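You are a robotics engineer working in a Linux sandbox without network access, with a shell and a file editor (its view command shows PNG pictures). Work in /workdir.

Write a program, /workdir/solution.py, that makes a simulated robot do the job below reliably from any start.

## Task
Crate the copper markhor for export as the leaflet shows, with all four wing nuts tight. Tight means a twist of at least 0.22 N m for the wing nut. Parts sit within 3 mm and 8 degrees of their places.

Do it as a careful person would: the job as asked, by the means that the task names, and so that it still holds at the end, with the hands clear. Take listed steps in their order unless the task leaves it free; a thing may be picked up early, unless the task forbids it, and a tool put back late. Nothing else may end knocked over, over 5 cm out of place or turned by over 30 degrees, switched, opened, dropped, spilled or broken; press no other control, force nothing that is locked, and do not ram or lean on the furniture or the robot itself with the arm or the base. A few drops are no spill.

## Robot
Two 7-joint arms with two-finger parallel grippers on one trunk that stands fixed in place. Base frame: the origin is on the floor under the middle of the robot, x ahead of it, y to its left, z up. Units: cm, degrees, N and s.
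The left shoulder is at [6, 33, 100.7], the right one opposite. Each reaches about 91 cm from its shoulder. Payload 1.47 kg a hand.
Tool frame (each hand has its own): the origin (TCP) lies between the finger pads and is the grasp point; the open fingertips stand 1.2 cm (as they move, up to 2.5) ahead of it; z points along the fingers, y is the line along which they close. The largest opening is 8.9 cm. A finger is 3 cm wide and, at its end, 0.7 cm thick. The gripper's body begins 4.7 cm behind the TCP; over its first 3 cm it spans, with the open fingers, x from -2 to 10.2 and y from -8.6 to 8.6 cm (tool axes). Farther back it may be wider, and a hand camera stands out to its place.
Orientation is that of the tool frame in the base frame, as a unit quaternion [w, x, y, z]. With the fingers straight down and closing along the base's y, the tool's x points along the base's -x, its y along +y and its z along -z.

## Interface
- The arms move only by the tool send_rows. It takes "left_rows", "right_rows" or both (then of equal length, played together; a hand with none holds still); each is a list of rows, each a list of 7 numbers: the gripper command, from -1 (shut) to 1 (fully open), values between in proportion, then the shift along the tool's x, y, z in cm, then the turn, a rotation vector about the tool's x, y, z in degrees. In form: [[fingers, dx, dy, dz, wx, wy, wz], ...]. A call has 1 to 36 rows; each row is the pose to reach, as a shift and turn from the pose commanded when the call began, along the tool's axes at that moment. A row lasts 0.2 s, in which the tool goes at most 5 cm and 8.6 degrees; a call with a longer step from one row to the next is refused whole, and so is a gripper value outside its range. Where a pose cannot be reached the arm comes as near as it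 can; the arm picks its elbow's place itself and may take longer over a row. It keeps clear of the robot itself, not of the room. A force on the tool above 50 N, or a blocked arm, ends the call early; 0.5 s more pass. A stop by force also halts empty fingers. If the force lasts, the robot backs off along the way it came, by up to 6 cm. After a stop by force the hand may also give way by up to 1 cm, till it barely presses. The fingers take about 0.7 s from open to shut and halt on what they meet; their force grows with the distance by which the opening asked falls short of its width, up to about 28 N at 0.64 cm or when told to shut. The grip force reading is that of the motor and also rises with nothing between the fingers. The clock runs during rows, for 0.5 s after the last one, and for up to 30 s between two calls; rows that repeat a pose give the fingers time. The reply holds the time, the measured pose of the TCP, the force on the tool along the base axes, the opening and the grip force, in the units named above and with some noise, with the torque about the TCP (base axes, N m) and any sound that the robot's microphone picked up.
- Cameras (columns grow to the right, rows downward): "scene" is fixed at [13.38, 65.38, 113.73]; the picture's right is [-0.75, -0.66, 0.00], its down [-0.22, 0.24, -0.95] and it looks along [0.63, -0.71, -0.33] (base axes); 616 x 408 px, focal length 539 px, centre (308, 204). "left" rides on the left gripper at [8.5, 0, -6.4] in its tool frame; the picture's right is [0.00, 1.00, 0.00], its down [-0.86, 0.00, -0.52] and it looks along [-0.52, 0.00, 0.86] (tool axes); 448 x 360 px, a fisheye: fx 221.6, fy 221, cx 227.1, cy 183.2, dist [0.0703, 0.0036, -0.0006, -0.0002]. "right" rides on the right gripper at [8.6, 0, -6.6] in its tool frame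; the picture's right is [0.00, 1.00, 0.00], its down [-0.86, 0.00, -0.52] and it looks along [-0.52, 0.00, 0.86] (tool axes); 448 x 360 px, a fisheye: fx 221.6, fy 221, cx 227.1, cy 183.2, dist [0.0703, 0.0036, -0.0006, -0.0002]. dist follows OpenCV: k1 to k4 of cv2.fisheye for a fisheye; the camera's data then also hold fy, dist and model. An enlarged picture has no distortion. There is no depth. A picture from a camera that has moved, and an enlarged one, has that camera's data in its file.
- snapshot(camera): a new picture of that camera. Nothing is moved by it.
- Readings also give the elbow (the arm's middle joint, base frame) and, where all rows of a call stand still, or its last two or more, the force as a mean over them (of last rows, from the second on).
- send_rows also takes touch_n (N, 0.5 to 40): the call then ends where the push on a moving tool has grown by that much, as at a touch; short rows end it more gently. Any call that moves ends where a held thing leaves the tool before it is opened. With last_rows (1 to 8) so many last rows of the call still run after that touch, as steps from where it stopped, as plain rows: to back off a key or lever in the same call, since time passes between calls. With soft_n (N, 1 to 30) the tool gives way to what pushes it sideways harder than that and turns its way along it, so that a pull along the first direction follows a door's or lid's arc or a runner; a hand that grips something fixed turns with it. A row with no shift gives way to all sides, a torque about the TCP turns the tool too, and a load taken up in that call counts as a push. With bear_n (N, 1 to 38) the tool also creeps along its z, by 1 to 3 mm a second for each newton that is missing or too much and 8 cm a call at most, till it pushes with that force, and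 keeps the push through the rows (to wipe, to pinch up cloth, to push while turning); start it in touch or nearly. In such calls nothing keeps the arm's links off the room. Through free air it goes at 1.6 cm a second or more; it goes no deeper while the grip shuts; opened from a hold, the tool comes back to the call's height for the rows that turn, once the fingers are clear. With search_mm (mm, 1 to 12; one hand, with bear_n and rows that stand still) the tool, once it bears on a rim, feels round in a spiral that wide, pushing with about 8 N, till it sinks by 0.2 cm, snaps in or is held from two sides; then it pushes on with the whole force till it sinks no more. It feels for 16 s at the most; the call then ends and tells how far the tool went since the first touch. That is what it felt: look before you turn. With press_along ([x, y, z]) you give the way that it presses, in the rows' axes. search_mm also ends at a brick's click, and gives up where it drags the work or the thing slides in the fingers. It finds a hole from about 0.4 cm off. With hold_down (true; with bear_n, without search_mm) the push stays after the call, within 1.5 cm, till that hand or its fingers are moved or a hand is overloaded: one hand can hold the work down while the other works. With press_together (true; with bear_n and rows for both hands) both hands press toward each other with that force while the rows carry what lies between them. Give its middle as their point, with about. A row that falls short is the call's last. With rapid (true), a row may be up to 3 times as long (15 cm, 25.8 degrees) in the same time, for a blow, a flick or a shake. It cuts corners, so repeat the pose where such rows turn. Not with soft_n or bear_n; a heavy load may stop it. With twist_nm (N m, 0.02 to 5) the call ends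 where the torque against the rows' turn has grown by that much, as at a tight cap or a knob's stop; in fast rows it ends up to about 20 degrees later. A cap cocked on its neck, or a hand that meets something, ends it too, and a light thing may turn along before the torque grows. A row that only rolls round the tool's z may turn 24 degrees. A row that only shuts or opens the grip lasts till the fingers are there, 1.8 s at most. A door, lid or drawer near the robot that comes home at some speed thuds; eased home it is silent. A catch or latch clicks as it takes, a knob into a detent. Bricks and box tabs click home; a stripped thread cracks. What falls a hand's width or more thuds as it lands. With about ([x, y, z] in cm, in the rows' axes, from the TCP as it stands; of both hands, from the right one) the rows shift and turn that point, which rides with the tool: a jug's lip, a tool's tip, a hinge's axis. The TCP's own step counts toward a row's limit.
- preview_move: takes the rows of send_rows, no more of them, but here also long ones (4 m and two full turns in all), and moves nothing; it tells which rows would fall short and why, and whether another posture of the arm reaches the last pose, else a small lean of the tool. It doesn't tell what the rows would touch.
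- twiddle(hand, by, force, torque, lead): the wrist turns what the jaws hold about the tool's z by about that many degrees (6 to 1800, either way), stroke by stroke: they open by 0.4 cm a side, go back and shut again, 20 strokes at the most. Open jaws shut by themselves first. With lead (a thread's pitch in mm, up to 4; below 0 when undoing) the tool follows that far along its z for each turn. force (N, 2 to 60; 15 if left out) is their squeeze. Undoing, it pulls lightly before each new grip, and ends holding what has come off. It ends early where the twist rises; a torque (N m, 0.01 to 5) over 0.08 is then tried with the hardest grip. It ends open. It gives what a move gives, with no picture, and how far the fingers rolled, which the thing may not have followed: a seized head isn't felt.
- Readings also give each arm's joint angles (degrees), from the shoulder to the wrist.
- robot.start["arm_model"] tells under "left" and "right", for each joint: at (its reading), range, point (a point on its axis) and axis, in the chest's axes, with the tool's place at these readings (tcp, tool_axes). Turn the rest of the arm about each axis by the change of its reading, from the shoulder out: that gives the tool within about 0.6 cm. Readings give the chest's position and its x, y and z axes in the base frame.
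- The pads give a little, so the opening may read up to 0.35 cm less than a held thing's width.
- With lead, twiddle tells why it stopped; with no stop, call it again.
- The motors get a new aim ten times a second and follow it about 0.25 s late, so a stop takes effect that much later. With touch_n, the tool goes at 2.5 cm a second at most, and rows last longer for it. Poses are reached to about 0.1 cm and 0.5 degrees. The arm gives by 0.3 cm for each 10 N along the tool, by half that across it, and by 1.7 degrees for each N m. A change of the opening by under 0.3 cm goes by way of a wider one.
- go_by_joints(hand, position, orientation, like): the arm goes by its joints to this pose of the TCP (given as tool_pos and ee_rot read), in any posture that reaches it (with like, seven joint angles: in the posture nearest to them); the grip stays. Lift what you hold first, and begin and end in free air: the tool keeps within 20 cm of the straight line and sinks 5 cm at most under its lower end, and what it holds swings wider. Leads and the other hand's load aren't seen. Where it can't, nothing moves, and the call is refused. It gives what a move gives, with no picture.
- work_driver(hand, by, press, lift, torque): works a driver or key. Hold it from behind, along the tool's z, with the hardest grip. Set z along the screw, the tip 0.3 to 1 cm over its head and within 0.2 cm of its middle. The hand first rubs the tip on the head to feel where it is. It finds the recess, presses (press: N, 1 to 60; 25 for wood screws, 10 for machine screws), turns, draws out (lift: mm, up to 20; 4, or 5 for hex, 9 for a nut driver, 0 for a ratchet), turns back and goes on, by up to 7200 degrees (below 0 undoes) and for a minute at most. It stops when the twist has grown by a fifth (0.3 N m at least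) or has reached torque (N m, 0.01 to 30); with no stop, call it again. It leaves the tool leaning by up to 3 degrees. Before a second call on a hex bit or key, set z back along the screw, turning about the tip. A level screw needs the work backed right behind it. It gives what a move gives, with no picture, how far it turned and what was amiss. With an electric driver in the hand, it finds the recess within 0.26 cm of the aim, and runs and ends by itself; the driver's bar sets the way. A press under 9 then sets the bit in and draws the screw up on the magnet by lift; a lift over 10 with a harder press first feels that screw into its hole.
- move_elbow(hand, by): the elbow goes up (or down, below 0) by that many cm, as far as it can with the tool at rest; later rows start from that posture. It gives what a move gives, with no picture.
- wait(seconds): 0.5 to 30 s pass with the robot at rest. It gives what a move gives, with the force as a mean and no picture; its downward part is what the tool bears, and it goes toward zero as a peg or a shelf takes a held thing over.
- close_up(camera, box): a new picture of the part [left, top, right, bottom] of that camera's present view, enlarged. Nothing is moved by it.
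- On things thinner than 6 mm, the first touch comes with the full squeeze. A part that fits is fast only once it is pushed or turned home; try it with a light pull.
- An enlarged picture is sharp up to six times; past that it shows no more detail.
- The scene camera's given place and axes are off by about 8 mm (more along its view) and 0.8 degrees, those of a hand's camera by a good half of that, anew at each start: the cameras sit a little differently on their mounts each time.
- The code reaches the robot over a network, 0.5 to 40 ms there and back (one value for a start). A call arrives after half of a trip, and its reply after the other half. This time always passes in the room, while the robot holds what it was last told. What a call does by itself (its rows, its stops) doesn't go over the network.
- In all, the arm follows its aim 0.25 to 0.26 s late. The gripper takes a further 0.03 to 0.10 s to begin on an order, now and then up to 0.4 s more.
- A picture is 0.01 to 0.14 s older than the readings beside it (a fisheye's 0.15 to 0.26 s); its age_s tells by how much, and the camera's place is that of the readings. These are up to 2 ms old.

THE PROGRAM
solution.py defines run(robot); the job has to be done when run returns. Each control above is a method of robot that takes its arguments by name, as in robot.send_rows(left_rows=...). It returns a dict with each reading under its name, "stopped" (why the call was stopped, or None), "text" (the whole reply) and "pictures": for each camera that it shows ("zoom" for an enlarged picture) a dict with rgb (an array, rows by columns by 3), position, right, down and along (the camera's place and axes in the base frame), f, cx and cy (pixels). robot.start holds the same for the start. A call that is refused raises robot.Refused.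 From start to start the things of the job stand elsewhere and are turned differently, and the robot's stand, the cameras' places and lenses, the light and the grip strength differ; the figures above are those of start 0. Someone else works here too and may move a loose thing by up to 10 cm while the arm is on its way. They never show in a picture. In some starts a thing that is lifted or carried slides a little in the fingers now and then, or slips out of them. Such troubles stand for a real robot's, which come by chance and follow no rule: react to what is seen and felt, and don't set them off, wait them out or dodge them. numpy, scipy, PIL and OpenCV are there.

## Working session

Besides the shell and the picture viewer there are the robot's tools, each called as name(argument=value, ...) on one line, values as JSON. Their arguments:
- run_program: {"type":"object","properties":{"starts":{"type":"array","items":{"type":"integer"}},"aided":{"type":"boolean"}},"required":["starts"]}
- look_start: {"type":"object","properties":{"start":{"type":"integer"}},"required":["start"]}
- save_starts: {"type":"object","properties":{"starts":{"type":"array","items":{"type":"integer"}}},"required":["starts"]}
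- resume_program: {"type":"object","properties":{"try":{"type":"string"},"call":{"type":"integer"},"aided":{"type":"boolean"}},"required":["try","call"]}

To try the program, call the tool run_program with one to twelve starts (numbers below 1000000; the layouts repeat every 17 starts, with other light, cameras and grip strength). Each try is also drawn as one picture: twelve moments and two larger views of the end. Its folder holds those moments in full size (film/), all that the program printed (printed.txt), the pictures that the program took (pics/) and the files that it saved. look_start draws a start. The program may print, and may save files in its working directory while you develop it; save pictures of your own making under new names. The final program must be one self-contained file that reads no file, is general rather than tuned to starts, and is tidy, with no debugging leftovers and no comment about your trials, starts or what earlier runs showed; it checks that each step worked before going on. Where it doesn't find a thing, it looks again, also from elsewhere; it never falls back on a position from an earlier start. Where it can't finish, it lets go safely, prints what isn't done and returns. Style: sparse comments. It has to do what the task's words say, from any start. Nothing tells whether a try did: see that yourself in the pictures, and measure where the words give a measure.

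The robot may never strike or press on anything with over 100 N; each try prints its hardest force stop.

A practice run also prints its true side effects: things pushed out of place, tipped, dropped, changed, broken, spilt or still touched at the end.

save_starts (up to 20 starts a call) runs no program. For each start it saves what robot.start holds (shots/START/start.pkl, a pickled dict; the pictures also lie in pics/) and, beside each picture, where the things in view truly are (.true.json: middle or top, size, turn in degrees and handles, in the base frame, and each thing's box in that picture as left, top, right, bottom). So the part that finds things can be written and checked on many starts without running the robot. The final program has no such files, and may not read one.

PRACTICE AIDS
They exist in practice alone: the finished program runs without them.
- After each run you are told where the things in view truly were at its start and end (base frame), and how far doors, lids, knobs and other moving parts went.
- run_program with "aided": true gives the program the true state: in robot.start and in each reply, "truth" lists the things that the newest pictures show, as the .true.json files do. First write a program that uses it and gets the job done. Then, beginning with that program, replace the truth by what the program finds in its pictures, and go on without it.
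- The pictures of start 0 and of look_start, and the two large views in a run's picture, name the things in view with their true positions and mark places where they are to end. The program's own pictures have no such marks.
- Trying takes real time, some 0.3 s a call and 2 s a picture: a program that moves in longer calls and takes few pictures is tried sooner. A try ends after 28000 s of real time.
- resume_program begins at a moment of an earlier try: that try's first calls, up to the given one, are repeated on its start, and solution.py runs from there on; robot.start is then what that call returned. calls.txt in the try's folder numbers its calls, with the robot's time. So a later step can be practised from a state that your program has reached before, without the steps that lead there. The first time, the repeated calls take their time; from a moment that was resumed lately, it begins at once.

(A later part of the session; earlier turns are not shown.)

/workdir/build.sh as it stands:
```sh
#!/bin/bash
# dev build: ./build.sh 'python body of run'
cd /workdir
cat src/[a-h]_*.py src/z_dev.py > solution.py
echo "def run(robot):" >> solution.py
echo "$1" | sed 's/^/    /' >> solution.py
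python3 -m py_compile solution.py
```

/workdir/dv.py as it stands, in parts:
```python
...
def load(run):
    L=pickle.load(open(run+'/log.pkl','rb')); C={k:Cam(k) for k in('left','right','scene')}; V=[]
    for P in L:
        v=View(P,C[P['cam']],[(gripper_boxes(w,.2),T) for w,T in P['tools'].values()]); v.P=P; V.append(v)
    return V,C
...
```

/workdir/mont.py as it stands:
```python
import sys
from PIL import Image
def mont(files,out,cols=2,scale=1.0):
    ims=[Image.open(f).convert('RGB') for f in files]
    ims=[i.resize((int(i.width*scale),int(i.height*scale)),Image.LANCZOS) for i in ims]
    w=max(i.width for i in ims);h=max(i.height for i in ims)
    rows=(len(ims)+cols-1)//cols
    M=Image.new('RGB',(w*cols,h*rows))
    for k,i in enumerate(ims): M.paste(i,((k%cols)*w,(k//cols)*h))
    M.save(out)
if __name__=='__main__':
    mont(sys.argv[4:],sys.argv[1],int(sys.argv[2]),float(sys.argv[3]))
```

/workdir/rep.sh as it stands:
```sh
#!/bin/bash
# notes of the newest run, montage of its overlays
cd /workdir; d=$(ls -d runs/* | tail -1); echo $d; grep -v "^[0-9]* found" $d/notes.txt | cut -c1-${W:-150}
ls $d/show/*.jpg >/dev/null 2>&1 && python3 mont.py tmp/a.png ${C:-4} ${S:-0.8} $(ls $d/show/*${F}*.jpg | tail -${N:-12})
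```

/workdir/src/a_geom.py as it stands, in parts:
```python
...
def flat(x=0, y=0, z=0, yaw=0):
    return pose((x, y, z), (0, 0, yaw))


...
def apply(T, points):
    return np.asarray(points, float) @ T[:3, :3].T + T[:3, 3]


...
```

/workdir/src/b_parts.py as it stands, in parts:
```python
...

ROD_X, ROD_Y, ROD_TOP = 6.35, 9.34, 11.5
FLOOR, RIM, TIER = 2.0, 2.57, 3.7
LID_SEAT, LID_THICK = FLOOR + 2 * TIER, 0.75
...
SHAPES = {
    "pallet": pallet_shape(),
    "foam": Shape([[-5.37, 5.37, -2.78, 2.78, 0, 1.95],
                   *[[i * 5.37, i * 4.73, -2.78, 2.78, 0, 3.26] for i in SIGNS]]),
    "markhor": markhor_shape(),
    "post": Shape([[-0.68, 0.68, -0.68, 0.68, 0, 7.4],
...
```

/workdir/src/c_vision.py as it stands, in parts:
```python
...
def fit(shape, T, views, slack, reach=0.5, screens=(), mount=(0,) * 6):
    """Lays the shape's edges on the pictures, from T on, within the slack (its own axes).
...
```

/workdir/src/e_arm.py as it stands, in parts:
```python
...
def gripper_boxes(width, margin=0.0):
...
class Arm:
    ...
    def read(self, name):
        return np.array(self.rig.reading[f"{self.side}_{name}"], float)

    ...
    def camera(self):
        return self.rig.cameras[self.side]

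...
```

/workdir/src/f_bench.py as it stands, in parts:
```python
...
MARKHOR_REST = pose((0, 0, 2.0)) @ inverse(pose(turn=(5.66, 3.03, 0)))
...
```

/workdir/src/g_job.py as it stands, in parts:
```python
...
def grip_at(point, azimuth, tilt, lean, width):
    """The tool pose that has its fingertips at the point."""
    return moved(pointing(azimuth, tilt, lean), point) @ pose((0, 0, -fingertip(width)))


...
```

```bash
cd /workdir; cat src/f_bench.py src/g_job.py src/z_dev.py dv.py
```

```text
# ---------------------------------------------------------------- the bench: looking, picking, placing

ON_TABLE = (0.6, 0.6, 0.05, 0, 0, 5)
MARKHOR_REST = pose((0, 0, 2.0)) @ inverse(pose(turn=(5.66, 3.03, 0)))
COUNTS = {"lid": 1, "foam": 1, "markhor": 1, "post": 4, "long slat": 4, "short slat": 4, "wing nut": 4}
LEAST_SCORE = {"pallet": 0.25, "lid": 0.3, "foam": 0.3, "markhor": 0.5, "post": 0.3, "long slat": 0.48,
               "short slat": 0.5, "wing nut": 0.12}
STALK = as_boxes([[7.3, 10.6, -1.7, 1.7, -10.5, -6], [3, 8, -0.8, 0.8, -13, -8.3]])


class Bench:
    def __init__(self, robot):
        self.rig = Rig(robot)
        self.left, self.right = self.rig.arms["left"], self.rig.arms["right"]
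        self.table = None
        self.crate = None
        self.loose, self.built = [], []

    def things(self, but=None):
        fitted = [Thing(kind, self.crate @ place) for kind, place in self.built]
        return [t for t in (Thing("pallet", self.crate), *fitted, *self.loose) if t is not but]

    def screens(self, near, but=None):
        return [(t.shape.boxes, t.pose) for t in self.things(but) if apart(t.pose, near) < 22]

    def above(self, T, height=19):
        return lifted(T, max(self.table + height - T[2, 3], 0))

    def rise(self, arm):
        if arm.pose[2, 3] < self.table + 18:
            arm.travel(self.within_reach(arm, self.above(arm.pose)))

    def within_reach(self, arm, T):
        while arm.spare(T) < 0.8:
            T = moved(T, unit(arm.shoulder - T[:3, 3]) * [0.5, 0.5, 0])
        return T

    def park(self, arm):
        rest = moved(pointing(0, 10), arm.shoulder + [38, 9 * arm.sign, 2])
        if apart(arm.pose, rest) > 2:
            if self.table:
                self.rise(arm)
            arm.swing(rest)

    def fly(self, arm, goal, opening=OPEN):
        """Takes the empty hand to the pose, by way of free air."""
        self.park(self.right if arm is self.left else self.left)
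        self.rise(arm)
        high = self.within_reach(arm, self.above(goal))
        arm.swing(high)
        if abs(arm.width - opening) > 0.15:
            arm.jaws(opening)
        if apart(high, goal) > 0.1:
            arm.travel(goal)

    def top_view(self, arm, x, y, height=36):
        self.fly(arm, self.within_reach(arm, arm.viewpoint((x, y, self.table), height, 0)))
        self.rig.rest()
        return arm.camera.take()

    # finding things

    def find_pallet(self):
        """Finds the pallet and the table's height."""
        self.park(self.left)
        arm, views = self.right, []
        for x, y in (66, -12), (54, 2), (74, -28), (70, 10):
            arm.swing(moved(pointing(0, 31), (x, y, arm.shoulder[2])))
            self.rig.rest()
            views.append(arm.camera.take())
            if len(views) < 2:
                continue
            chart = Chart(views, (72, -4), (26, 30), 0.3)
            score, T = max((chart.candidates("pallet", arm.shoulder[2] - drop, 1)[0] for drop in np.arange(21, 33, 1.5)),
                           key=lambda found: found[0])
            note("pallet", score, T)  #D
            if score > LEAST_SCORE["pallet"]:
                self.table, self.crate = T[2, 3], flat(*T[:3, 3], wrap(yaw_of(T), 180))
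                return
        raise Trouble("the pallet was not found")

    def calibrate(self, arm):
        """Learns how the hand's camera sits, and its colours, from the pallet."""
        pallet, views = SHAPES["pallet"], []
        for azimuth, tilt, lean in (0, 31, 0), (0, 52, 0), (-50, 35, 0), (50, 20, -22), (-20, 45, 15), (25, 40, 0):
            T = arm.viewpoint(apply(self.crate, (0, 0, 3)), 28, arm.sign * azimuth, tilt, arm.sign * lean)
            self.fly(arm, self.within_reach(arm, T))
            self.rig.rest()
            views.append(arm.camera.take(apply(self.crate, 0.8 * pallet.corners)))
            if len(views) < 4:
                continue
            arm.camera.error, T = np.eye(4), self.crate
            for reach in 1.3, 0.4:
                T, share = fit(pallet, T, views, (1, 1, 1, 0, 0, 2), reach, mount=(0.6, 0.6, 1, 0.6, 0.6, 0.6))
            note("calibrate", arm.side, T, share, arm.camera.error)  #D
            if share > 0.75:
                self.table, self.crate = T[2, 3], T
                deck = apply(T, np.dstack([*np.mgrid[-4:5, -6:7], np.full((9, 13), FLOOR)]))
                colour = np.median(views[0].sample(views[0].pixels(deck)).reshape(-1, 3), 0)
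                arm.camera.gain = arm.camera.gain * np.float32([185, 158, 98]) / colour
                return
        raise Trouble(f"the {arm.side} camera could not be set up on the pallet")

    def overlaps(self, thing, others):
        if thing.kind == "markhor":
            return False
        shape = thing.shape
        inner = apply(thing.pose, shape.bounds.mean(0) + 0.6 * (shape.edges[:, :3] - shape.bounds.mean(0)))
        for other in others:
            if other.kind == "markhor":
                inside = norm((apply(other.pose, other.shape.balls[:, :3]) - thing.middle)[:, :2]).min() < 1
            else:
                footprint = as_boxes([*other.shape.bounds[:, 0], *other.shape.bounds[:, 1], -20, 20])
                inside = np.mean(depth_in(apply(inverse(other.pose), inner), footprint) > -0.5) > 0.3
            if inside:
                return True
        return False

    def missing(self, kind):
        return COUNTS[kind] - sum(t.kind == kind for t in self.things())

    def collect(self, views, kinds, middle, half):
        """Adds the missing things of these kinds that the views show."""
        charts = {}
        for kind in kinds:
            if not self.missing(kind):
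                continue
            cell = {"wing nut": 0.1, "lid": 0.3, "markhor": 0.25}.get(kind, 0.15)
            chart = charts.setdefault(cell, Chart(views, middle, half, cell))
            rest = MARKHOR_REST if kind == "markhor" else np.eye(4)
            for score, T in chart.candidates(kind, self.table + rest[2, 3], 18):
                thing = Thing(kind, lifted(T, -rest[2, 3]) @ rest)
                if score < LEAST_SCORE[kind] or not self.missing(kind):
                    break
                if self.overlaps(thing, self.things()):
                    continue
                thing.pose, share = fit(thing.shape, thing.pose, views, ON_TABLE, 0.4)
                note("found", kind, score, share, thing.pose)  #D
                if share > 0.36:
                    self.loose.append(thing)

    def survey(self, arm, kinds, x, y, half):
        spots = (-0.45, 0.2), (0.35, 0.2), (0, -0.45), (0, 0.7), (-0.7, -0.5), (0.6, -0.5)
        views = []
        for dx, dy in spots:
            views.append(self.top_view(arm, x + dx * half[0], y + arm.sign * dy * half[1]))
            if len(views) % 3 == 0:
                self.collect(views, kinds, (x, y), half)
                if not any(self.missing(kind) for kind in kinds):
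                    return

    def check(self, arm, thing, reach=0.6):
        """Measures a loose thing from where the hand is; tells whether it is still there."""
        self.rig.rest()
        view = arm.camera.take(apply(thing.pose, thing.shape.corners))
        T, share = fit(thing.shape, thing.pose, [view], ON_TABLE, reach, self.screens(thing.pose, thing))
        note("check", thing.kind, share, inverse(thing.pose) @ T)  #D
        show(view, thing.kind, T)  #D
        if share > 0.5:
            thing.pose = T
        return share > 0.5

    def measure_crate(self, arm, held=None):
        view = arm.camera.take(apply(self.crate, SHAPES["pallet"].corners))
        screens = [(t.shape.boxes, t.pose) for t in self.things()[1:] + [held] if t]
        T, share = fit(SHAPES["pallet"], self.crate, [view], (0.5, 0.5, 0.1, 0, 0, 2), 0.5, screens)
        note("crate", arm.side, share, T)  #D
        show(view, "pallet", T, screens)  #D
        if share < 0.5:
            raise Trouble("the crate is not where it was")
        self.crate = T

    def measure_held(self, arm, thing, hold, slack):
        """How the tool now sits on the thing that it holds."""
        if arm.width < 0.1:
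            raise Trouble(f"the {thing.kind} slipped out")
        guess = arm.pose @ inverse(hold)
        view = arm.camera.take(apply(guess, thing.shape.corners))
        T, share = fit(thing.shape, guess, [view], slack, 0.6)
        note("held", thing.kind, share, inverse(guess) @ T, arm.width)  #D
        show(view, thing.kind, T)  #D
        if share < 0.4:
            raise Trouble(f"the {thing.kind} is not seen in the hand")
        thing.pose = T
        return inverse(T) @ arm.pose

    # handling

    def room(self, tool, width, but=None):
        """The gap between the gripper and everything else, on its way down to this pose."""
        boxes = np.r_[gripper_boxes(width), STALK]
        pads = np.array([corner for box in boxes for corner in itertools.product(*box)])
        gap = apply(tool, pads)[:, 2].min() - self.table + 0.3
        balls = np.concatenate([np.c_[apply(t.pose, t.shape.hull[:, :3]), t.shape.hull[:, 3]] for t in self.things(but)])
        balls = balls[norm(balls[:, :2] - tool[:2, 3]) < 15]
        for rise in 0, 1.5, 3, 5:
            near = balls[balls[:, 2] > tool[2, 3] + rise - 5]
            if len(near):
                depth = depth_in(apply(inverse(lifted(tool, rise)), near[:, :3]), boxes)
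                gap = min(gap, -(depth + near[:, 3]).max())
        return gap

    def choose(self, thing, grips, goals, opening, parting):
        """The best (arm, hold, goal) among grips (cost, arm, hold) and the goals of the thing."""
        best = -np.inf, None
        for cost, arm, hold in sorted(grips, key=lambda grip: grip[0]):
            if 0.7 - cost <= best[0]:
                break
            for turn in range(0, 360, thing.shape.period):
                start = thing.pose @ flat(yaw=turn) @ hold
                if arm.spare(start) < 0.8 or abs(arm.roll(start)) > 150:
                    continue
                room = self.room(start, opening, thing)
                for goal in goals:
                    end = goal @ hold
                    if room - cost > best[0] and arm.spare(end) > 0.8 and abs(arm.roll(end)) < 150:
                        merit = min(room, self.room(end, parting, thing) + 0.2, 0.7) - cost
                        merit -= (abs(arm.roll(start)) + abs(arm.roll(end))) / 3000
                        best = max(best, (merit, (turn, arm, hold, goal, merit + cost)), key=lambda b: b[0])
        if best[1] is None or best[1][4] < -0.1:
            raise Trouble(f"there is no way to grip the {thing.kind}")
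        turn, arm, hold, goal, room = best[1]
        note("choose", thing.kind, arm.side, hold, goal, room)  #D
        thing.pose = thing.pose @ flat(yaw=turn)
        return arm, hold, goal

    def pick(self, arm, thing, hold, opening, width, hover=6):
        """Grips the thing with the tool at hold (in the thing's axes) and lifts it."""
        self.fly(arm, self.within_reach(arm, lifted(thing.pose @ hold, hover)), opening)
        if not self.check(arm, thing):
            raise Trouble(f"the {thing.kind} is not where it was")
        goal = thing.pose @ hold
        arm.travel(lifted(goal, 3))
        arm.settle(lifted(goal, 3), within=0.1)
        if arm.go(goal, touch_n=5) and arm.pose[2, 3] > goal[2, 3] + 0.3:
            raise Trouble(f"the fingers met something at the {thing.kind}")
        arm.jaws(0)
        note("gripped", thing.kind, arm.width, inverse(goal) @ arm.pose, arm.read("contact_force"))  #D
        if not width[0] < arm.width < width[1]:
            raise Trouble(f"the {thing.kind} was not gripped")
        hold = inverse(thing.pose) @ arm.pose
        arm.travel(lifted(arm.pose, 2), 1.5)
        return hold

    def carry(self, arm, thing, hold, goal):
        """Takes the held thing to its goal pose, passing over the rods."""
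        height = self.table + ROD_TOP + 1.5 - thing.shape.bounds[0, 2] + hold[2, 3]
        for T in arm.pose, goal @ hold:
            arm.travel(self.within_reach(arm, lifted(T, max(height - T[2, 3], 0))))
        if goal[2, 3] + hold[2, 3] < height:
            arm.travel(goal @ hold)

    def release(self, arm, opening):
        arm.jaws(opening)
        arm.travel(lifted(arm.pose, 3), 1.5)


# ---------------------------------------------------------------- the job

FOAM_PLACE = flat(0, 0, FLOOR)
MARKHOR_PLACE = flat(0, -0.58, 5.4)


def grip_at(point, azimuth, tilt, lean, width):
    """The tool pose that has its fingertips at the point."""
    return moved(pointing(azimuth, tilt, lean), point) @ pose((0, 0, -fingertip(width)))


class Job(Bench):
    def look_round(self):
        self.find_pallet()
        x, y = self.crate[:2, 3]
        self.calibrate(self.left)
        self.survey(self.left, ("post", "long slat", "short slat"), x - 3, y + 27, (26, 22))
        self.calibrate(self.right)
        self.home = self.crate
        self.survey(self.right, ("foam", "markhor"), x - 15, y, (14, 24))
        self.survey(self.right, ("lid", "wing nut"), x - 3, y - 28, (24, 22))

    def first(self, kind):
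        return next(t for t in self.loose if t.kind == kind)

    def lay_foam(self):
        arm, foam = self.right, self.first("foam")
        grips = [(abs(x - 0.4) / 20 + tilt / 200, arm, grip_at((x, 0, 0.4 + 1.5 * np.sin(np.radians(tilt))), 0, tilt, 0, 5.6))
                 for x in np.arange(-3.5, 4, 0.5) for tilt in (10, 16, 22, 28)]
        arm, hold, goal = self.choose(foam, grips, [self.crate @ FOAM_PLACE], 6.6, 6.4)
        hold = self.pick(arm, foam, hold, 6.6, (5, 6))
        self.carry(arm, foam, hold, lifted(self.crate @ FOAM_PLACE, 2))
        self.rig.rest()
        hold = self.measure_held(arm, foam, hold, (0.5, 0.1, 0.5, 0.5, 5, 0.5))
        self.measure_crate(arm, foam)
        goal = self.crate @ FOAM_PLACE @ hold
        arm.settle(lifted(goal, 1.1))
        stop = arm.go(lifted(goal, -0.4), 1, touch_n=4)
        note("down", stop, arm.pose[:3, 3] - goal[:3, 3], arm.read("contact_force"))
        self.release(arm, 6.6)
        foam.pose = self.crate @ FOAM_PLACE
        self.check(arm, foam)
        self.loose.remove(foam)
        self.built.append(("foam", FOAM_PLACE))

    def lay_markhor(self):
        arm, goat = self.right, self.first("markhor")
        hold = self.pick(arm, goat, grip_at((1.6, 1.6, -0.9), -52, 0, 14, 3.4), 5.6, (2, 5))
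        self.rig.rest()
        hold = self.measure_held(arm, goat, hold, (0.5, 0.5, 0.5, 8, 8, 8))
        note("weight", arm.read("contact_force"), arm.read("wrist_torque"), arm.spare(self.crate @ MARKHOR_PLACE @ hold))
        self.carry(arm, goat, hold, lifted(self.crate @ MARKHOR_PLACE, 2))
        self.rig.rest()
        hold = self.measure_held(arm, goat, hold, (0.5, 0.5, 0.5, 8, 8, 8))
        self.measure_crate(arm, goat)
        goal = self.crate @ MARKHOR_PLACE @ hold
        arm.settle(lifted(goal, 0.8))
        stop = arm.go(lifted(goal, -0.6), 1, touch_n=2)
        note("down", stop, arm.pose[:3, 3] - goal[:3, 3], arm.read("contact_force"))
        self.release(arm, arm.width + 1)
        goat.pose = self.crate @ MARKHOR_PLACE
        views = [self.top_view(arm, *apply(self.crate, (x, y, 0))[:2], 26) and arm.camera.take(apply(goat.pose, goat.shape.corners)) for x, y in ((-6, 0), (4, -5))]
        T, share = fit(goat.shape, goat.pose, views, (0.5, 0.5, 0.5, 8, 8, 8), 0.6)
        self.measure_crate(arm)
        note("lies", share, inverse(self.crate) @ T)
        show(views[0], "markhor", T)
        self.loose.remove(goat)
        self.built.append(("markhor", MARKHOR_PLACE))


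# DEV
import pickle, time as _time, os
_SHOTS=[]; _T0=_time.time(); _N=[0]
def _fmt(a):
    if isinstance(a,np.ndarray) and a.shape==(4,4): return '<%.2f %.2f %.2f|%.1f %.1f %.1f>'%(*a[:3,3],*turn_of(a))
    if isinstance(a,np.ndarray): return '['+' '.join('%.2f'%v for v in a.ravel())+']'
    if isinstance(a,(float,np.floating)): return '%.2f'%a
    return str(a)[:150]
def note(*a):
    with open('notes.txt','a') as f: print(_N[0],*map(_fmt,a),file=f)
def show(view,kind,T,screens=()):
    im=np.clip(view.image*view.camera.gain,0,255).astype(np.uint8); S=SHAPES[kind]
    X=apply(T,S.outline(apply(inverse(T),view.eye))[0]); X=X[view.shows(X,screens)]
    for u in view.pixels(X): cv2.circle(im,tuple(int(v) for v in np.round(u*16)),11,(255,0,255),-1,cv2.LINE_AA,4)
    os.makedirs('show',exist_ok=True); cv2.imwrite('show/%04d_%s.jpg'%(_N[0],kind.replace(' ','')),im[...,::-1])
_take=Camera.take
def _take2(self,points=None):
    v=_take(self,points); os.makedirs('views',exist_ok=True)
    pickle.dump(dict(P=_LAST[0],name=self.name,error=self.error,gain=self.gain,screens=v.screens),open('views/%04d.pkl'%_N[0],'wb')); return v
Camera.take=_take2
_LAST=[None]
class _Proxy:
    def __init__(s,r,start): s.r=r; s.start=start; s.Refused=r.Refused
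    def __getattr__(s,name):
        def f(**k):
            r=getattr(s.r,name)(**k); _N[0]+=1
            if r.get('pictures'): _LAST[0]=list(r['pictures'].values())[0]
            if r.get('truth'): s.truth=r['truth']
            if r.get('stopped') or 'sound' in r['text'].lower() or 'heard' in r['text'].lower(): note('  ~',name,r.get('stopped'),[l for l in r['text'].split('\n') if 'sound' in l.lower() or 'heard' in l.lower()])
            with open('texts.txt','a') as g: print(_N[0],name,{a:b for a,b in k.items() if 'rows' not in a},r['text'].replace('\n',' | '),file=g)
            return r
        return f
def save_state(job):
    st={k:v for k,v in job.__dict__.items() if k not in('rig','left','right','loose')}
    st['loose']=[(t.kind,t.pose) for t in job.loose]
    pickle.dump(dict(job=st,cams={k:(c.error,c.gain) for k,c in job.rig.cameras.items()},grips={k:a.grip for k,a in job.rig.arms.items()},reading={k:v for k,v in job.rig.reading.items() if k!='pictures'}),open('state_%d.pkl'%_N[0],'wb'))
    note('== state saved; real %.0f s, clock %.0f'%(_time.time()-_T0,job.rig.reading['clock']))
def make_job(robot,resume=None):
    if not resume:
        pickle.dump(robot.start,open('start.pkl','wb')); return Job(_Proxy(robot,robot.start))
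    d,n=resume; start=pickle.load(open(f'/workdir/runs/{d}/start.pkl','rb')); pickle.dump(start,open('start.pkl','wb'))
    S=pickle.load(open(f'/workdir/runs/{d}/state_{n}.pkl','rb')); job=Job(_Proxy(robot,start)); _N[0]=n
    job.__dict__.update(S['job']); job.loose=[Thing(*t) for t in job.loose]; job.rig.reading=S['reading']
    for k,(e,g) in S['cams'].items(): job.rig.cameras[k].error,job.rig.cameras[k].gain=e,g
    for k,g in S['grips'].items(): job.rig.arms[k].grip=g
    return job
import pickle,glob,time,json,sys
for f in('a_geom','b_parts','c_vision','d_find','e_arm'):
    try: exec(open(f'/workdir/src/{f}.py').read())
    except FileNotFoundError: pass
np.set_printoptions(suppress=True,linewidth=170,precision=2)
def sheet(ims,cols,out='tmp/a.png',scale=1):
    h=max(i.shape[0] for i in ims);w=max(i.shape[1] for i in ims)
    M=np.zeros((h*((len(ims)+cols-1)//cols),w*cols,3),np.uint8)
    for k,i in enumerate(ims): M[k//cols*h:k//cols*h+i.shape[0],k%cols*w:k%cols*w+i.shape[1]]=i
    if scale!=1: M=cv2.resize(M,None,fx=scale,fy=scale,interpolation=cv2.INTER_AREA)
    cv2.imwrite(out,M[...,::-1])
class Cam:
    def __init__(s,name): s.error=np.eye(4); s.name=name; s.gain=np.ones(3,np.float32)
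def load(run):
    L=pickle.load(open(run+'/log.pkl','rb')); C={k:Cam(k) for k in('left','right','scene')}; V=[]
    for P in L:
        v=View(P,C[P['cam']],[(gripper_boxes(w,.2),T) for w,T in P['tools'].values()]); v.P=P; V.append(v)
    return V,C
def overlay(v,things,screens=(),scale=1):
    im=cv2.resize(v.P['rgb'],None,fx=scale,fy=scale,interpolation=cv2.INTER_CUBIC)
    for S,T in things:
        X=apply(T,S.outline(apply(inverse(T),v.eye))[0]); X=X[v.shows(X,screens)]
        for u in (v.pixels(X)+.5)*scale-.5: cv2.circle(im,tuple(np.round(u*16).astype(int)),12,(255,0,255),-1,cv2.LINE_AA,4)
    return im
def lv(f):
    d=pickle.load(open(f,'rb')); c=Cam(d['name']); c.error,c.gain=d['error'],d['gain']; v=View(d['P'],c,d['screens']); v.P=d['P']; return v
```

View /workdir/start0/pics/000_scene.png

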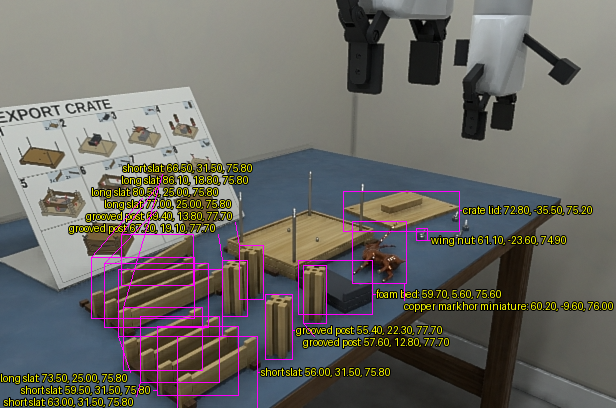

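```bash
cd /workdir; ls tmp pics shots | head -80; ls runs/014_start0 runs/014_start0/show; cat runs/014_start0/notes.txt | cut -c1-200; cat shots/0/pics/000_scene.true.json 2>/dev/null | head -c 3000; ls shots/0 shots/0/pics
```

```text
pics:

shots:
0
1
10
11
12
13
14
15
16
2
3
4
5
6
7
8
9

tmp:
a.png
b.png
m.png
o
o1
o2
occ.npy
runs/014_start0:
calls.txt
film
film.png
notes.txt
pics
printed.txt
show
solution.py
start.pkl
state_86.pkl
texts.txt
views

runs/014_start0/show:
0067_foam.jpg
0078_foam.jpg
0079_pallet.jpg
0086_foam.jpg
0092_markhor.jpg
0098_markhor.jpg
62 choose foam right <0.13 0.00 2.76|179.3 -0.0 15.7> <75.39 -4.96 76.05|0.0 0.0 0.2> 0.65
67 check foam 0.71 <-0.09 -0.00 -0.00|0.0 0.0 0.0>
71 gripped foam 5.65 <-0.05 -0.03 -0.10|0.2 -0.1 0.0> [-0.60 -0.40 1.90]
78 held foam 0.96 <-0.20 0.08 -0.33|-0.0 -0.1 0.5> 5.65
79 crate right 0.99 <75.40 -4.95 74.00|0.0 0.0 0.2>
82   ~ send_rows stopped in row 3 (right hand): the force on the tool changed by as much as was asked; the commanded pose now lies on the row's line, as far along as t []
82 down stopped in row 3 (right hand): the force on the tool changed by as much as was asked; the commanded pose now lies on the row's line, as far along as t [-0.03 -0.02 0.43] [-0.70 0.20 -0.40]
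86 check foam 1.00 <-0.02 0.01 -0.02|0.0 0.0 -0.4>
86 == state saved; real 28 s, clock 130
92 check markhor 0.76 <-0.01 -0.04 -0.01|0.0 0.0 -0.3>
95 gripped markhor 3.77 <0.06 -0.05 -0.07|0.3 -0.3 0.0> [-1.20 -0.80 3.30]
98 held markhor 0.23 <-0.36 -0.08 -0.16|-3.8 -0.5 2.6> 2.92
{"time_s": 0.0, "things": [{"name": "foam bed", "centre": [59.7, 5.6, 75.6], "size": [5.6, 10.8, 3.3], "yaw": -99.0, "tilt": 0, "foot_top_z": [74.0, 77.3], "box": [298, 260, 372, 314]}, {"name": "copper markhor miniature", "centre": [60.2, -9.6, 76.0], "size": [8.6, 5.9, 14.9], "yaw": 9.0, "tilt": 83, "foot_top_z": [72.1, 79.8], "box": [352, 221, 406, 283]}, {"name": "grooved post", "centre": [55.4, 22.3, 77.7], "size": [2.6, 2.6, 7.4], "yaw": -68.0, "tilt": 0, "foot_top_z": [74.0, 81.4], "box": [265, 294, 292, 359]}, {"name": "grooved post", "centre": [67.2, 19.1, 77.7], "size": [2.6, 2.6, 7.4], "yaw": -64.0, "tilt": 0, "foot_top_z": [74.0, 81.4], "box": [222, 260, 247, 316]}, {"name": "grooved post", "centre": [69.4, 13.8, 77.7], "size": [2.6, 2.6, 7.4], "yaw": -74.0, "tilt": 0, "foot_top_z": [74.0, 81.4], "box": [239, 245, 263, 299]}, {"name": "grooved post", "centre": [57.6, 12.8, 77.7], "size": [2.6, 2.6, 7.4], "yaw": -64.0, "tilt": 0, "foot_top_z": [74.0, 81.4], "box": [303, 265, 326, 323]}, {"name": "long slat", "centre": [73.5, 25.0, 75.8], "size": [17.3, 0.6, 3.7], "yaw": -90.0, "tilt": 0, "foot_top_z": [74.0, 77.7], "box": [118, 269, 222, 336]}, {"name": "long slat", "centre": [77.0, 25.0, 75.8], "size": [17.3, 0.6, 3.7], "yaw": -90.0, "tilt": 0, "foot_top_z": [74.0, 77.7], "box": [104, 263, 208, 327]}, {"name": "long slat", "centre": [80.5, 25.0, 75.8], "size": [17.3, 0.6, 3.7], "yaw": -90.0, "tilt": 0, "foot_top_z": [74.0, 77.7], "box": [91, 257, 194, 318]}, {"name": "long slat", "centre":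 [86.1, 18.8, 75.8], "size": [17.3, 0.6, 3.7], "yaw": -73.0, "tilt": 0, "foot_top_z": [74.0, 77.7], "box": [121, 234, 193, 285]}, {"name": "short slat", "centre": [56.0, 31.5, 75.8], "size": [11.3, 0.6, 3.7], "yaw": -90.0, "tilt": 0, "foot_top_z": [74.0, 77.7], "box": [177, 336, 257, 408]}, {"name": "short slat", "centre": [59.5, 31.5, 75.8], "size": [11.3, 0.6, 3.7], "yaw": -90.0, "tilt": 0, "foot_top_z": [74.0, 77.7], "box": [157, 326, 238, 395]}, {"name": "short slat", "centre": [63.0, 31.5, 75.8], "size": [11.3, 0.6, 3.7], "yaw": -90.0, "tilt": 0, "foot_top_z": [74.0, 77.7], "box": [140, 316, 219, 382]}, {"name": "short slat", "centre": [66.5, 31.5, 75.8], "size": [11.3, 0.6, 3.7], "yaw": -90.0, "tilt": 0, "foot_top_z": [74.0, 77.7], "box": [123, 307, 202, 370]}, {"name": "crate lid", "centre": [72.8, -35.5, 75.2], "size": [21.4, 15.4, 2.4], "yaw": -99.0, "tilt": 0, "foot_top_z": [74.0, 76.4], "box": [343, 191, 459, 231]}, {"name": "wing nut", "centre": [61.1, -23.6, 74.9], "size": [3.4, 1.4, 1.8], "yaw": -92.0, "tilt": 0, "foot_top_z": [74.0, 75.8], "box": [416, 228, 427, 240]}]}shots/0:
pics
start.pkl

shots/0/pics:
000_left.json
000_left.png
000_left.true.json
000_right.json
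000_right.png
000_right.true.json
000_scene.json
000_scene.png
000_scene.true.json
```

```bash
cd /workdir; python3 mont.py tmp/a.png 3 1.0 runs/014_start0/show/0092_markhor.jpg runs/014_start0/show/0098_markhor.jpg runs/014_start0/show/0086_foam.jpg; for d in runs/00*; do echo $d $(ls $d/pics | grep -c png); done; cat m_mark.py | head -50
```

```text
runs/001_start0 13
runs/003_start2 3
runs/004_start0 9
runs/005_start2 17
runs/006_start0 44
runs/007_start0 40
runs/008_start0 16
runs/009_start0 43
from vis0 import *
from scipy.optimize import least_squares
np.set_printoptions(suppress=True,linewidth=160,precision=2)
L=pickle.load(open('runs/009_start0/log.pkl','rb'))
V=[View(P) for P in L if P['tag']=='markhor']; m=np.array([-0.15,0.48,0.06,-0.05,0.05,-0.03])
O=dict(fu={0:(63,217),1:(66,219),2:(65,214),3:(106,178)},fl={0:(71,188),1:(75,208),2:(66,170),3:(130,155)},hu={0:(74,285),1:(66,279),2:(84,267),3:(98,236)},
 hl={0:(89,298),1:(79,309)},tail={0:(220,305),1:(219,300),2:(220,280),3:(200,297),4:(245,303),5:(141,236)},hornu={0:(397,160),1:(385,129),2:(403,226),4:(380,125)},
 hornl={0:(375,171),1:(373,198),2:(386,154)},nose={0:(228,121),1:(229,141),2:(227,130),3:(252,123),4:(202,123),5:(314,180)})
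P3={}
for k,o in O.items():
    r=least_squares(lambda X:np.concatenate([V[i].project(X[None],m)[0]-u for i,u in o.items()]),[60,-9,76]); P3[k]=r.x; print(k,r.x,abs(r.fun).max().round(1))
def dlt(X,U):
    X=np.array(X,float);U=np.array(U,float);A=[]
    for x,u in zip(X,U):
        h=np.r_[x,1];A+=[np.r_[h,0*h,-u[0]*x],np.r_[0*h,h,-u[1]*x]]
    p=np.linalg.lstsq(np.array(A),U.ravel(),rcond=None)[0];P=np.r_[p,1].reshape(3,4)
    f=lambda X:(np.c_[X,np.ones(len(X))]@P.T)[:,:2]/(np.c_[X,np.ones(len(X))]@P.T)[:,2:]
    print('dlt',abs(f(X)-U).max(1)); return f
a,b=8.2,11.2
f3=dlt([[-a,b,2.6],[-a,-b,2.6],[a,-b,2.6],[-a,b,0],[-a,-b,0],[a,-b,0],[-6.35,9.35,11.5],[6.35,9.35,11.5],[6.35,-9.35,11.5],[-6.35,-9.35,11.5],[-6.35,9.35,2],[-6.35,-9.35,2],[6.35,-9.35,2],[-5.4,2.8,2],[-5.4,-2.8,2],[-5.4,2.8,5.3],[-5.4,-2.8,5.3],[5.4,-2.8,2],[5.4,2.8,5.3]],
 [(43,599),(743,735),(1032,436),(57,680),(752,813),(1042,516),(86,293),(325,45),(911,186),(682,426),(138,590),(721,706),(947,474),(366,611),(541,647),(351,514),(527,548),(733,448),(541,314)])
f4=dlt([[-a,b,2.6],[-a,-b,2.6],[a,-b,2.6],[a,b,2.6],[-a,b,0],[-a,-b,0],[a,-b,0],[-6.35,9.35,2],[-6.35,-9.35,2],[6.35,-9.35,2],[-5.4,2.8,2],[-5.4,-2.8,2],[-5.4,2.8,5.3],[-5.4,-2.8,5.3],[5.4,2.8,5.3],[5.4,-2.8,5.3]],
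 [(1082,567),(1597,682),(1831,440),(1324,314),(1086,631),(1600,747),(1834,504),(1153,557),(1582,657),(1765,469),(1321,579),(1449,608),(1315,498),(1446,526),(1474,333),(1601,363)])
U3=dict(fu=(313,229),hu=(252,285),hl=(248,349),fl=(347,254),hornu=(765,258),hornl=(787,437),tail=(423,385))
U4=dict(fu=(1310,361),hu=(1264,404),hl=(1256,456),fl=(1335,383),hornu=(1644,383),hornl=(1650,526),tail=(1383,481))
C=np.array([60.2,-9.6,76.0]); K=list(U3); X=(np.array([P3[k] for k in K])-C)@rv([0,0,9])
print('local',dict(zip(K,X.round(2).tolist())),(P3['nose']-C)@rv([0,0,9]))
for x0 in (-.3,0,.3):
    def res(p):
        Y=X@rv(p[3:6]).T+[x0,p[0],p[1]]
        return np.r_[(f3(Y+[0,0,p[2]])-[U3[k] for k in K]).ravel(),(f4(Y)-[U4[k] for k in K]).ravel()]
    r=least_squares(res,[0,5.6,3,0,0,0]); print(x0,r.x,np.sqrt((r.fun**2).mean()))
print(r.fun)
```

View /workdir/tmp/a.png

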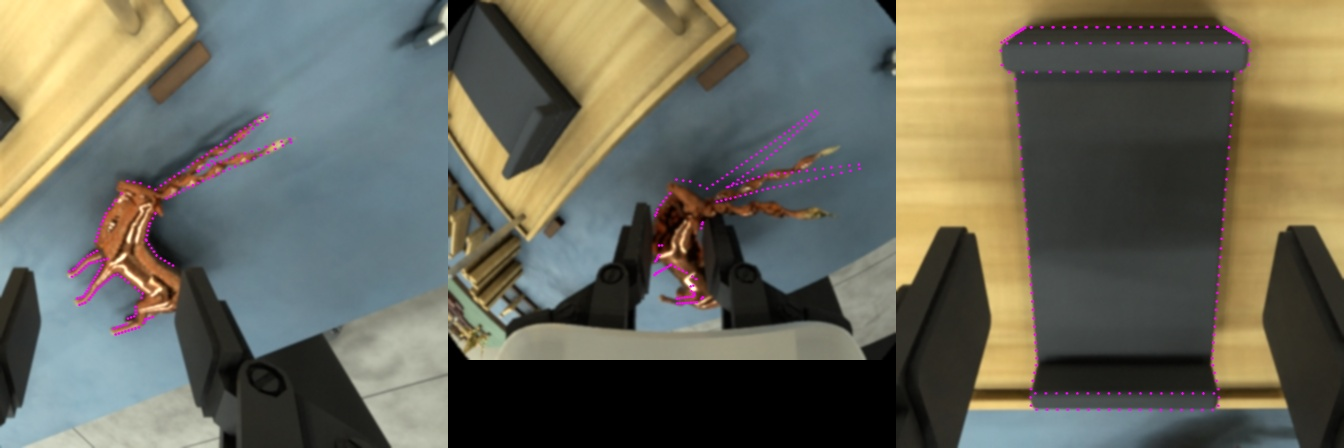

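```bash
cd /workdir; cat t_find.py; cat src/x_survey.py
```

```text
from dv import *
NAME={'foam':'foam bed','markhor':'copper markhor miniature','post':'grooved post','lid':'crate lid'}
for r in sorted(glob.glob('runs/01[01]_*'))[int(sys.argv[1]):int(sys.argv[2])]:
    V,C=load(r); truth=V[0].P['truth']; t=time.time()
    top={s:[v for v in V if v.P['tag']=='top' and v.camera.name==s] for s in('left','right')}
    cal={s:[v for v in V if v.P['tag']=='cal' and v.camera.name==s] for s in('left','right')}
    ch=Chart(top['right'][:1]+top['right'][3:],(70,-5),(25,25),.2); s,T=ch.candidates('pallet',74,1)[0]; T=flat(*T[:3,3],wrap(yaw_of(T),180))
    print(r,'pallet',round(s,2),T[:3,3],yaw_of(T),'%.1f'%(time.time()-t))
    for side in('right','left'):
        T1,q=fit(SHAPES['pallet'],T,cal[side]+top[side],[1,1,1,0,0,2],1.2,mount=[.6,.6,1,.6,.6,.6])
        T1,q=fit(SHAPES['pallet'],T1,cal[side],[1,1,1,0,0,2],.3,mount=[.6,.6,1,.6,.6,.6])
        col=np.median(cal[side][0].sample(cal[side][0].pixels(apply(T1,np.dstack([*np.mgrid[-4:5,-6:7],np.full((9,13),2)])))).reshape(-1,3),0); C[side].gain=(np.array([185,158,98])/col).astype(np.float32)
        print('  ',side,col,T1[:3,3],'%.2f'%yaw_of(T1),'q %.2f'%q,C[side].error[:3,3],turn_of(C[side].error),'%.1f'%(time.time()-t))
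    if len(sys.argv)>3: continue
    for kinds,views,mid,half,cell in((('long slat','short slat','post'),top['left'],(73,22),(27,24),.15),(('foam','markhor'),top['right'],(62,-3),(16,22),.15),(('lid',),top['right'],(75,-35),(25,25),.2),(('wing nut',),top['right'],(65,-32),(17,17),.1)):
        ch=Chart(views,mid,half,cell)
        for k in kinds:
            t=time.time(); tr=[x for x in truth if x['name']==NAME.get(k,k)]; out=[]
            for s,T in ch.candidates(k,76 if k=='markhor' else 74,7 if k in('long slat','short slat','post','wing nut') else 2):
                if k=='markhor': T=T@inverse(pose(turn=[5.66,3.03,0]))
                T,q=fit(SHAPES[k],T,views,[.5,.5,0,0,0,5],.35)
                d=min(norm(T[:2,3]-x['centre'][:2]) for x in tr)
                out.append('%.2f/%.2f/%s'%(s,q,'%.2f'%d if d<1.5 else '(%.0f,%.0f)'%tuple(T[:2,3])))
            print('  ',k,' '.join(out),'%.1fs'%(time.time()-t))
import pickle
def run(robot):
    rig=Rig(robot); L,R=rig.arms['left'],rig.arms['right']; log=[]; truth=list(robot.start.get('truth') or [])
    def shot(arm,tag,box=None):
        r=robot.close_up(camera=arm.side,box=box) if box else robot.snapshot(camera=arm.side)
        log.append(dict(list(r['pictures'].values())[0],cam=arm.side,tag=tag,tools={k:(a.width,a.pose) for k,a in rig.arms.items()},truth=r.get('truth')))
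    L.swing(moved(pointing(20,15),(48,40,106)))
    for arm,pts in((R,[(70,-6),(60,-28),(78,-32),(58,-6)]),(L,[(58,22),(78,22),(66,6)])):
        for x,y in pts:
            arm.swing(arm.viewpoint((x,y,74),36,0)); rig.rest(); shot(arm,'top'); shot(arm,'topzoom',[87,20,367,300])
        for az,tilt,lean in((0,31,0),(0,52,0),(50*-arm.sign,35,0),(-50*-arm.sign,20,22*arm.sign*-1)):
            T=arm.viewpoint((75.4,-5,77),28,az,tilt,lean); print(arm.side,az,round(arm.spare(T),1))
            arm.swing(T); rig.rest(); shot(arm,'cal',[107,60,347,300])
        arm.swing(moved(pointing(20*arm.sign,15),(48,40*arm.sign,106)))
    r=robot.snapshot(camera='scene'); log.append(dict(r['pictures']['scene'],cam='scene',tag='scene',tools={k:(a.width,a.pose) for k,a in rig.arms.items()},truth=r.get('truth')))
    pickle.dump(log,open('log.pkl','wb'))
```

```bash
cd /workdir; cat > t_z.py <<'E'
from dv import *
NAME={'foam':'foam bed','post':'grooved post','lid':'crate lid'}
for r in sorted(glob.glob('runs/01[01]_*'))[:8]:
    V,C=load(r); truth=[]
    for v in V:
        for x in v.P['truth'] or []:
            if not any(y['centre']==x['centre'] for y in truth): truth.append(x)
    top={s:[v for v in V if v.P['tag'] in('top','topzoom') and v.camera.name==s] for s in('left','right')}
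    cal={s:[v for v in V if v.P['tag']=='cal' and v.camera.name==s] for s in('left','right')}
    out=r[5:]
    for side,kinds in(('right',('foam','lid')),('left',('post','short slat'))):
        T1,q=fit(SHAPES['pallet'],flat(75.5,-5,74),cal[side]+top[side],[1,1,1,0,0,2],1.2,mount=[.6,.6,1,.6,.6,.6])
        T1,q=fit(SHAPES['pallet'],T1,cal[side],[1,1,1,0,0,2],.3,mount=[.6,.6,1,.6,.6,.6])
        out+=' | pal %.2f %.2f %.2f'%tuple(T1[:3,3])
        for k in kinds:
            zs=[]
            for x in truth:
                if x['name']==NAME.get(k,k):
                    yaw=x['yaw']+(90 if k=='foam' else 0)
                    T,q=fit(SHAPES[k],flat(*x['centre'][:2],74,yaw),top[side]+cal[side],[.5,.5,.5,0,0,3],.35)
                    if q>.5: zs.append(T[2,3]-T1[2,3])
            out+=' %s %.2f'%(k[:4],np.median(zs) if zs else np.nan)
    print(out)
E
python3 t_z.py
```

```text
010_start3 | pal 75.45 -4.97 74.01 foam -0.25 lid -0.19 | pal 75.57 -5.08 74.12 post -0.30 shor -0.29
011_start17 | pal 75.51 -5.03 74.08 foam -0.27 lid -0.15 | pal 75.35 -5.00 74.21 post -0.33 shor -0.31
011_start18 | pal 75.50 -5.06 74.04 foam -0.32 lid -0.18 | pal 75.48 -4.91 74.18 post -0.38 shor -0.33
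011_start21 | pal 75.53 -4.99 74.07 foam -0.42 lid -0.13 | pal 75.37 -5.01 74.16 post -0.33 shor -0.32
011_start23 | pal 75.37 -5.01 74.04 foam -0.29 lid -0.14 | pal 75.48 -4.86 74.10 post -0.32 shor -0.27
011_start24 | pal 75.54 -4.94 74.03 foam -0.27 lid -0.16 | pal 75.50 -5.09 74.08 post -0.30 shor -0.27
011_start26 | pal 75.49 -4.98 74.09 foam -0.30 lid -0.14 | pal 75.63 -4.99 74.18 post -0.37 shor -0.32
011_start27 | pal 75.46 -4.98 73.98 foam -0.31 lid -0.14 | pal 75.53 -5.13 74.11 post -0.33 shor -0.26
```

```bash
cd /workdir; python3 - <<'E'
import re
p='src/b_parts.py'; s=open(p).read()
s=s.replace("6.35, 9.34, 11.5","6.35, 9.34, 11.73").replace("2.0, 2.57, 3.7","2.2, 2.8, 3.7")
open(p,'w').write(s)
p='src/g_job.py'; s=open(p).read()
s=s.replace("flat(0, -0.58, 5.4)","flat(0, -0.58, 5.6)")
s=s.replace("grip_at((1.6, 1.6, -0.9), -52, 0, 14, 3.4), 5.6, (2, 5))","HOLD, 7.8, (5, 7.2))")
open(p,'w').write(s)
E
python3 - <<'E'
from dv import *
exec(open('src/f_bench.py').read()); exec(open('src/g_job.py').read())
S=SHAPES['markhor']; B=S.balls
X=apply(MARKHOR_REST,B[:,:3]); z=X[:,2]-B[:,3]
for k in range(int(B[:,7].max())+1):
    m=B[:,7]==k; i=np.flatnonzero(m)[z[m].argmin()]; print(k,B[i,:4],round(z[i],2))
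for tilt in (12,16,20):
  H=grip_at((-1.8,4.37,-1.2+1.5*np.sin(np.radians(tilt))),0,tilt,0,6.5)
  for w in (6.5,7.8):
    bx=gripper_boxes(w); pads=np.array([c for b in bx[[3,8]] for c in itertools.product(*b)]); P=apply(H,pads); low=P[np.argsort(apply(MARKHOR_REST,P)[:,2])[:2]]
    print(tilt,w,low,apply(MARKHOR_REST,low)[:,2])
E
```

```text
0 [-2.27  2.4  -0.01  1.25] 0.38
1 [ 0.78  2.47 -0.11  1.3 ] 0.39
2 [1.62 1.2  0.08 0.74] 1.31
3 [ 2.09  0.18 -0.01  0.64] 1.44
4 [ 2.46 -0.77 -0.12  0.73] 1.36
5 [ 3.12 -0.68 -0.22  0.54] 1.47
6 [ 2.46  3.08 -0.2   0.4 ] 1.23
7 [ 2.82  2.04 -0.25  0.46] 1.24
8 [ 3.02  1.01 -0.23  0.54] 1.3
9 [ 2.04  2.55 -0.1   0.61] 1.14
10 [ 2.34  1.35 -0.1   0.69] 1.2
11 [-2.65  2.85 -0.04  0.7 ] 0.84
12 [-3.48  1.7   0.09  0.28] 1.46
13 [1.24 3.74 0.58 0.44] 1.83
14 [0.81 6.59 0.56 0.19] 1.76
15 [0.96 7.32 0.53 0.21] 1.65
16 [ 2.13  5.31 -1.07  0.24] 0.28
17 [ 2.16  6.71 -1.12  0.19] 0.15
18 [ 2.21  7.   -1.1   0.19] 0.14
19 [-2.    3.65  0.7   0.62] 1.61
20 [-1.99  4.29  0.72  0.44] 1.75
21 [-2.19  7.32  0.68  0.19] 1.65
22 [-2.43  3.46 -0.72  0.55] 0.27
23 [-2.59  4.31 -0.74  0.41] 0.29
24 [-3.03  7.26 -0.84  0.2 ] 0.09
25 [ 2.14 -1.79  0.21  0.24] 2.26
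26 [ 1.68 -4.24  1.21  0.23] 3.48
27 [ 1.6  -3.93 -1.14  0.22] 1.12
28 [ 0.83 -7.03 -2.46  0.08] 0.22
12 6.5 [[-3.27  8.32 -1.2 ]
 [-3.27  7.62 -1.2 ]] [-0.19 -0.12]
12 7.8 [[-3.35  8.97 -0.83]
 [-3.35  8.27 -0.83]] [0.11 0.18]
16 6.5 [[-3.24  8.32 -1.2 ]
 [-3.24  7.62 -1.2 ]] [-0.18 -0.11]
16 7.8 [[-3.35  8.97 -0.84]
 [-3.35  8.27 -0.84]] [0.11 0.18]
20 6.5 [[-3.21  8.32 -1.2 ]
 [-3.21  7.62 -1.2 ]] [-0.18 -0.11]
20 7.8 [[-3.34  8.97 -0.85]
 [-3.34  8.27 -0.85]] [0.1  0.17]
```

```bash
cd /workdir; ./build.sh 'job=make_job(robot); job.look_round(); save_state(job); job.lay_foam(); save_state(job)
global HOLD; HOLD=grip_at((-1.65,4.37,-1.0+1.5*np.sin(np.radians(16))),0,16,4,6.5)
job.lay_markhor(); save_state(job)'; python3 - <<'E'
from dv import *
exec(open('src/f_bench.py').read()); exec(open('src/g_job.py').read())
for lean in (-4,0,4):
  H=grip_at((-1.65,4.37,-1.0+1.5*np.sin(np.radians(16))),0,16,lean,6.5)
  for w in (6.5,):
    bx=gripper_boxes(w)
    for b in bx[[3,8]]:
      pads=np.array([c for c in itertools.product(*b)]); P=apply(H,pads); low=P[np.argsort(apply(MARKHOR_REST,P)[:,2])[:1]]
      print(lean,w,low,apply(MARKHOR_REST,low)[:,2])
E
```

```text
-4 6.5 [[-3.02  8.31 -1.26]] [-0.24]
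-4 6.5 [[-3.15  1.13 -0.78]] [0.95]
0 6.5 [[-3.09  8.32 -1.  ]] [0.02]
0 6.5 [[-3.09  1.12 -1.  ]] [0.73]
4 6.5 [[-3.17  8.31 -0.74]] [0.28]
4 6.5 [[-3.03  1.13 -1.22]] [0.52]
```

```bash
cd /workdir; ./build.sh 'job=make_job(robot); job.look_round(); save_state(job); job.lay_foam(); save_state(job)
global HOLD; HOLD=grip_at((-1.95,4.37,-1.0+1.5*np.sin(np.radians(16))),0,16,0,6.5)
job.lay_markhor(); save_state(job)'
```

```text
(no output)
```

run_program(starts=[0])

```text
start 0: the program ran to its end; ended at 173 s after 128 calls; force stops 0; side effects: none; picture: runs/015_start0/film.png
truly, at the start (base frame, cm): foam bed middle [59.7, 5.6, 75.6], turned -99.0 degrees; copper markhor miniature middle [60.2, -9.6, 76.0], turned 9.0 degrees; grooved post middle [55.4, 22.3, 77.7], turned -68.0 degrees; grooved post middle [67.2, 19.1, 77.7], turned -64.0 degrees; grooved post middle [69.4, 13.8, 77.7], turned -74.0 degrees; grooved post middle [57.6, 12.8, 77.7], turned -64.0 degrees; long slat middle [73.5, 25.0, 75.8], turned -90.0 degrees; long slat middle [77.0, 25.0, 75.8], turned -90.0 degrees; long slat middle [80.5, 25.0, 75.8], turned -90.0 degrees; long slat middle [86.1, 18.8, 75.8], turned -73.0 degrees; short slat middle [56.0, 31.5, 75.8], turned -90.0 degrees; short slat middle [59.5, 31.5, 75.8], turned -90.0 degrees; short slat middle [63.0, 31.5, 75.8], turned -90.0 degrees; short slat middle [66.5, 31.5, 75.8], turned -90.0 degrees; crate lid middle [72.8, -35.5, 75.2], turned -99.0 degrees; wing nut middle [61.1, -23.6, 74.9], turned -92.0 degrees
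truly, at the end (base frame, cm): foam bed middle [75.5, -5.0, 77.8], turned 90.0 degrees; copper markhor miniature middle [75.5, -5.6, 79.6], turned 0.0 degrees; grooved post middle [55.4, 22.3, 77.7], turned -68.0 degrees; grooved post middle [67.2, 19.1, 77.7], turned -64.0 degrees; grooved post middle [69.4, 13.8, 77.7], turned -74.0 degrees; grooved post middle [57.6, 12.8, 77.7], turned -64.0 degrees; long slat middle [73.5, 25.0, 75.8], turned -90.0 degrees; long slat middle [77.0, 25.0, 75.8], turned -90.0 degrees; long slat middle [80.5, 25.0, 75.8], turned -90.0 degrees; long slat middle [86.1, 18.8, 75.8], turned -73.0 degrees; short slat middle [56.0, 31.5, 75.8], turned -90.0 degrees; short slat middle [59.5, 31.5, 75.8], turned -90.0 degrees; short slat middle [63.0, 31.5, 75.8], turned -90.0 degrees; short slat middle [66.5, 31.5, 75.8], turned -90.0 degrees; crate lid middle [72.8, -35.5, 75.2], turned -99.0 degrees; wing nut middle [61.1, -23.6, 74.9], turned -92.0 degrees
```

```bash
cd /workdir; N=8 ./rep.sh
```

```text
runs/015_start0
7 pallet 0.33 <75.40 -5.50 73.70|0.0 0.0 0.0>
21 calibrate left <75.52 -4.91 73.92|0.0 0.0 0.1> 0.93 <-0.29 0.14 -1.20|-0.4 -0.4 -0.5>
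44 calibrate right <75.41 -4.98 73.81|0.0 0.0 0.3> 0.92 <-0.12 0.48 0.05|0.1 -0.1 -0.1>
62 == state saved; real 101 s, clock 95
62 choose foam right <0.13 0.00 2.76|179.3 -0.0 15.7> <75.41 -4.98 76.01|0.0 0.0 0.3> 0.63
67 check foam 0.94 <-0.14 -0.03 -0.02|0.0 0.0 0.1>
71 gripped foam 5.60 <-0.02 -0.02 -0.08|0.2 -0.2 -0.1> [0.40 0.10 0.20]
78 held foam 0.97 <-0.20 0.01 -0.06|0.0 -0.1 0.2> 5.60
79 crate right 0.98 <75.39 -4.98 73.73|0.0 0.0 0.3>
84   ~ send_rows stopped in row 3 (right hand): the force on the tool changed by as much as was asked; the commanded pose now lies on the row's line, 
84 down stopped in row 3 (right hand): the force on the tool changed by as much as was asked; the commanded pose now lies on the row's line, as far al
88 check foam 0.99 <-0.02 0.01 0.02|0.0 0.0 0.2>
88 == state saved; real 136 s, clock 135
94 check markhor 0.86 <-0.04 0.00 0.03|-0.0 -0.0 -0.0>
97 gripped markhor 6.48 <0.04 -0.02 -0.27|0.2 -0.0 0.1> [-0.50 0.40 3.50]
100 held markhor 0.83 <0.11 0.10 0.03|1.3 0.1 -0.1> 6.48
100 weight [-0.30 -1.00 -2.40] [0.02 0.04 -0.03] 4.26
105 held markhor 0.73 <-0.02 0.00 -0.09|-0.1 -0.1 0.2> 6.48
106 crate right 0.96 <75.43 -4.96 73.72|0.0 0.0 0.3>
112   ~ send_rows stopped in row 3 (right hand): the force on the tool changed by as much as was asked; the commanded pose now lies on the row's line,
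112 down stopped in row 3 (right hand): the force on the tool changed by as much as was asked; the commanded pose now lies on the row's line, as far a
128 crate right 0.90 <75.45 -5.00 73.81|0.0 0.0 0.3>
128 lies 0.59 <0.01 -0.67 5.56|-0.1 -1.5 0.3>
128 == state saved; real 174 s, clock 173
```

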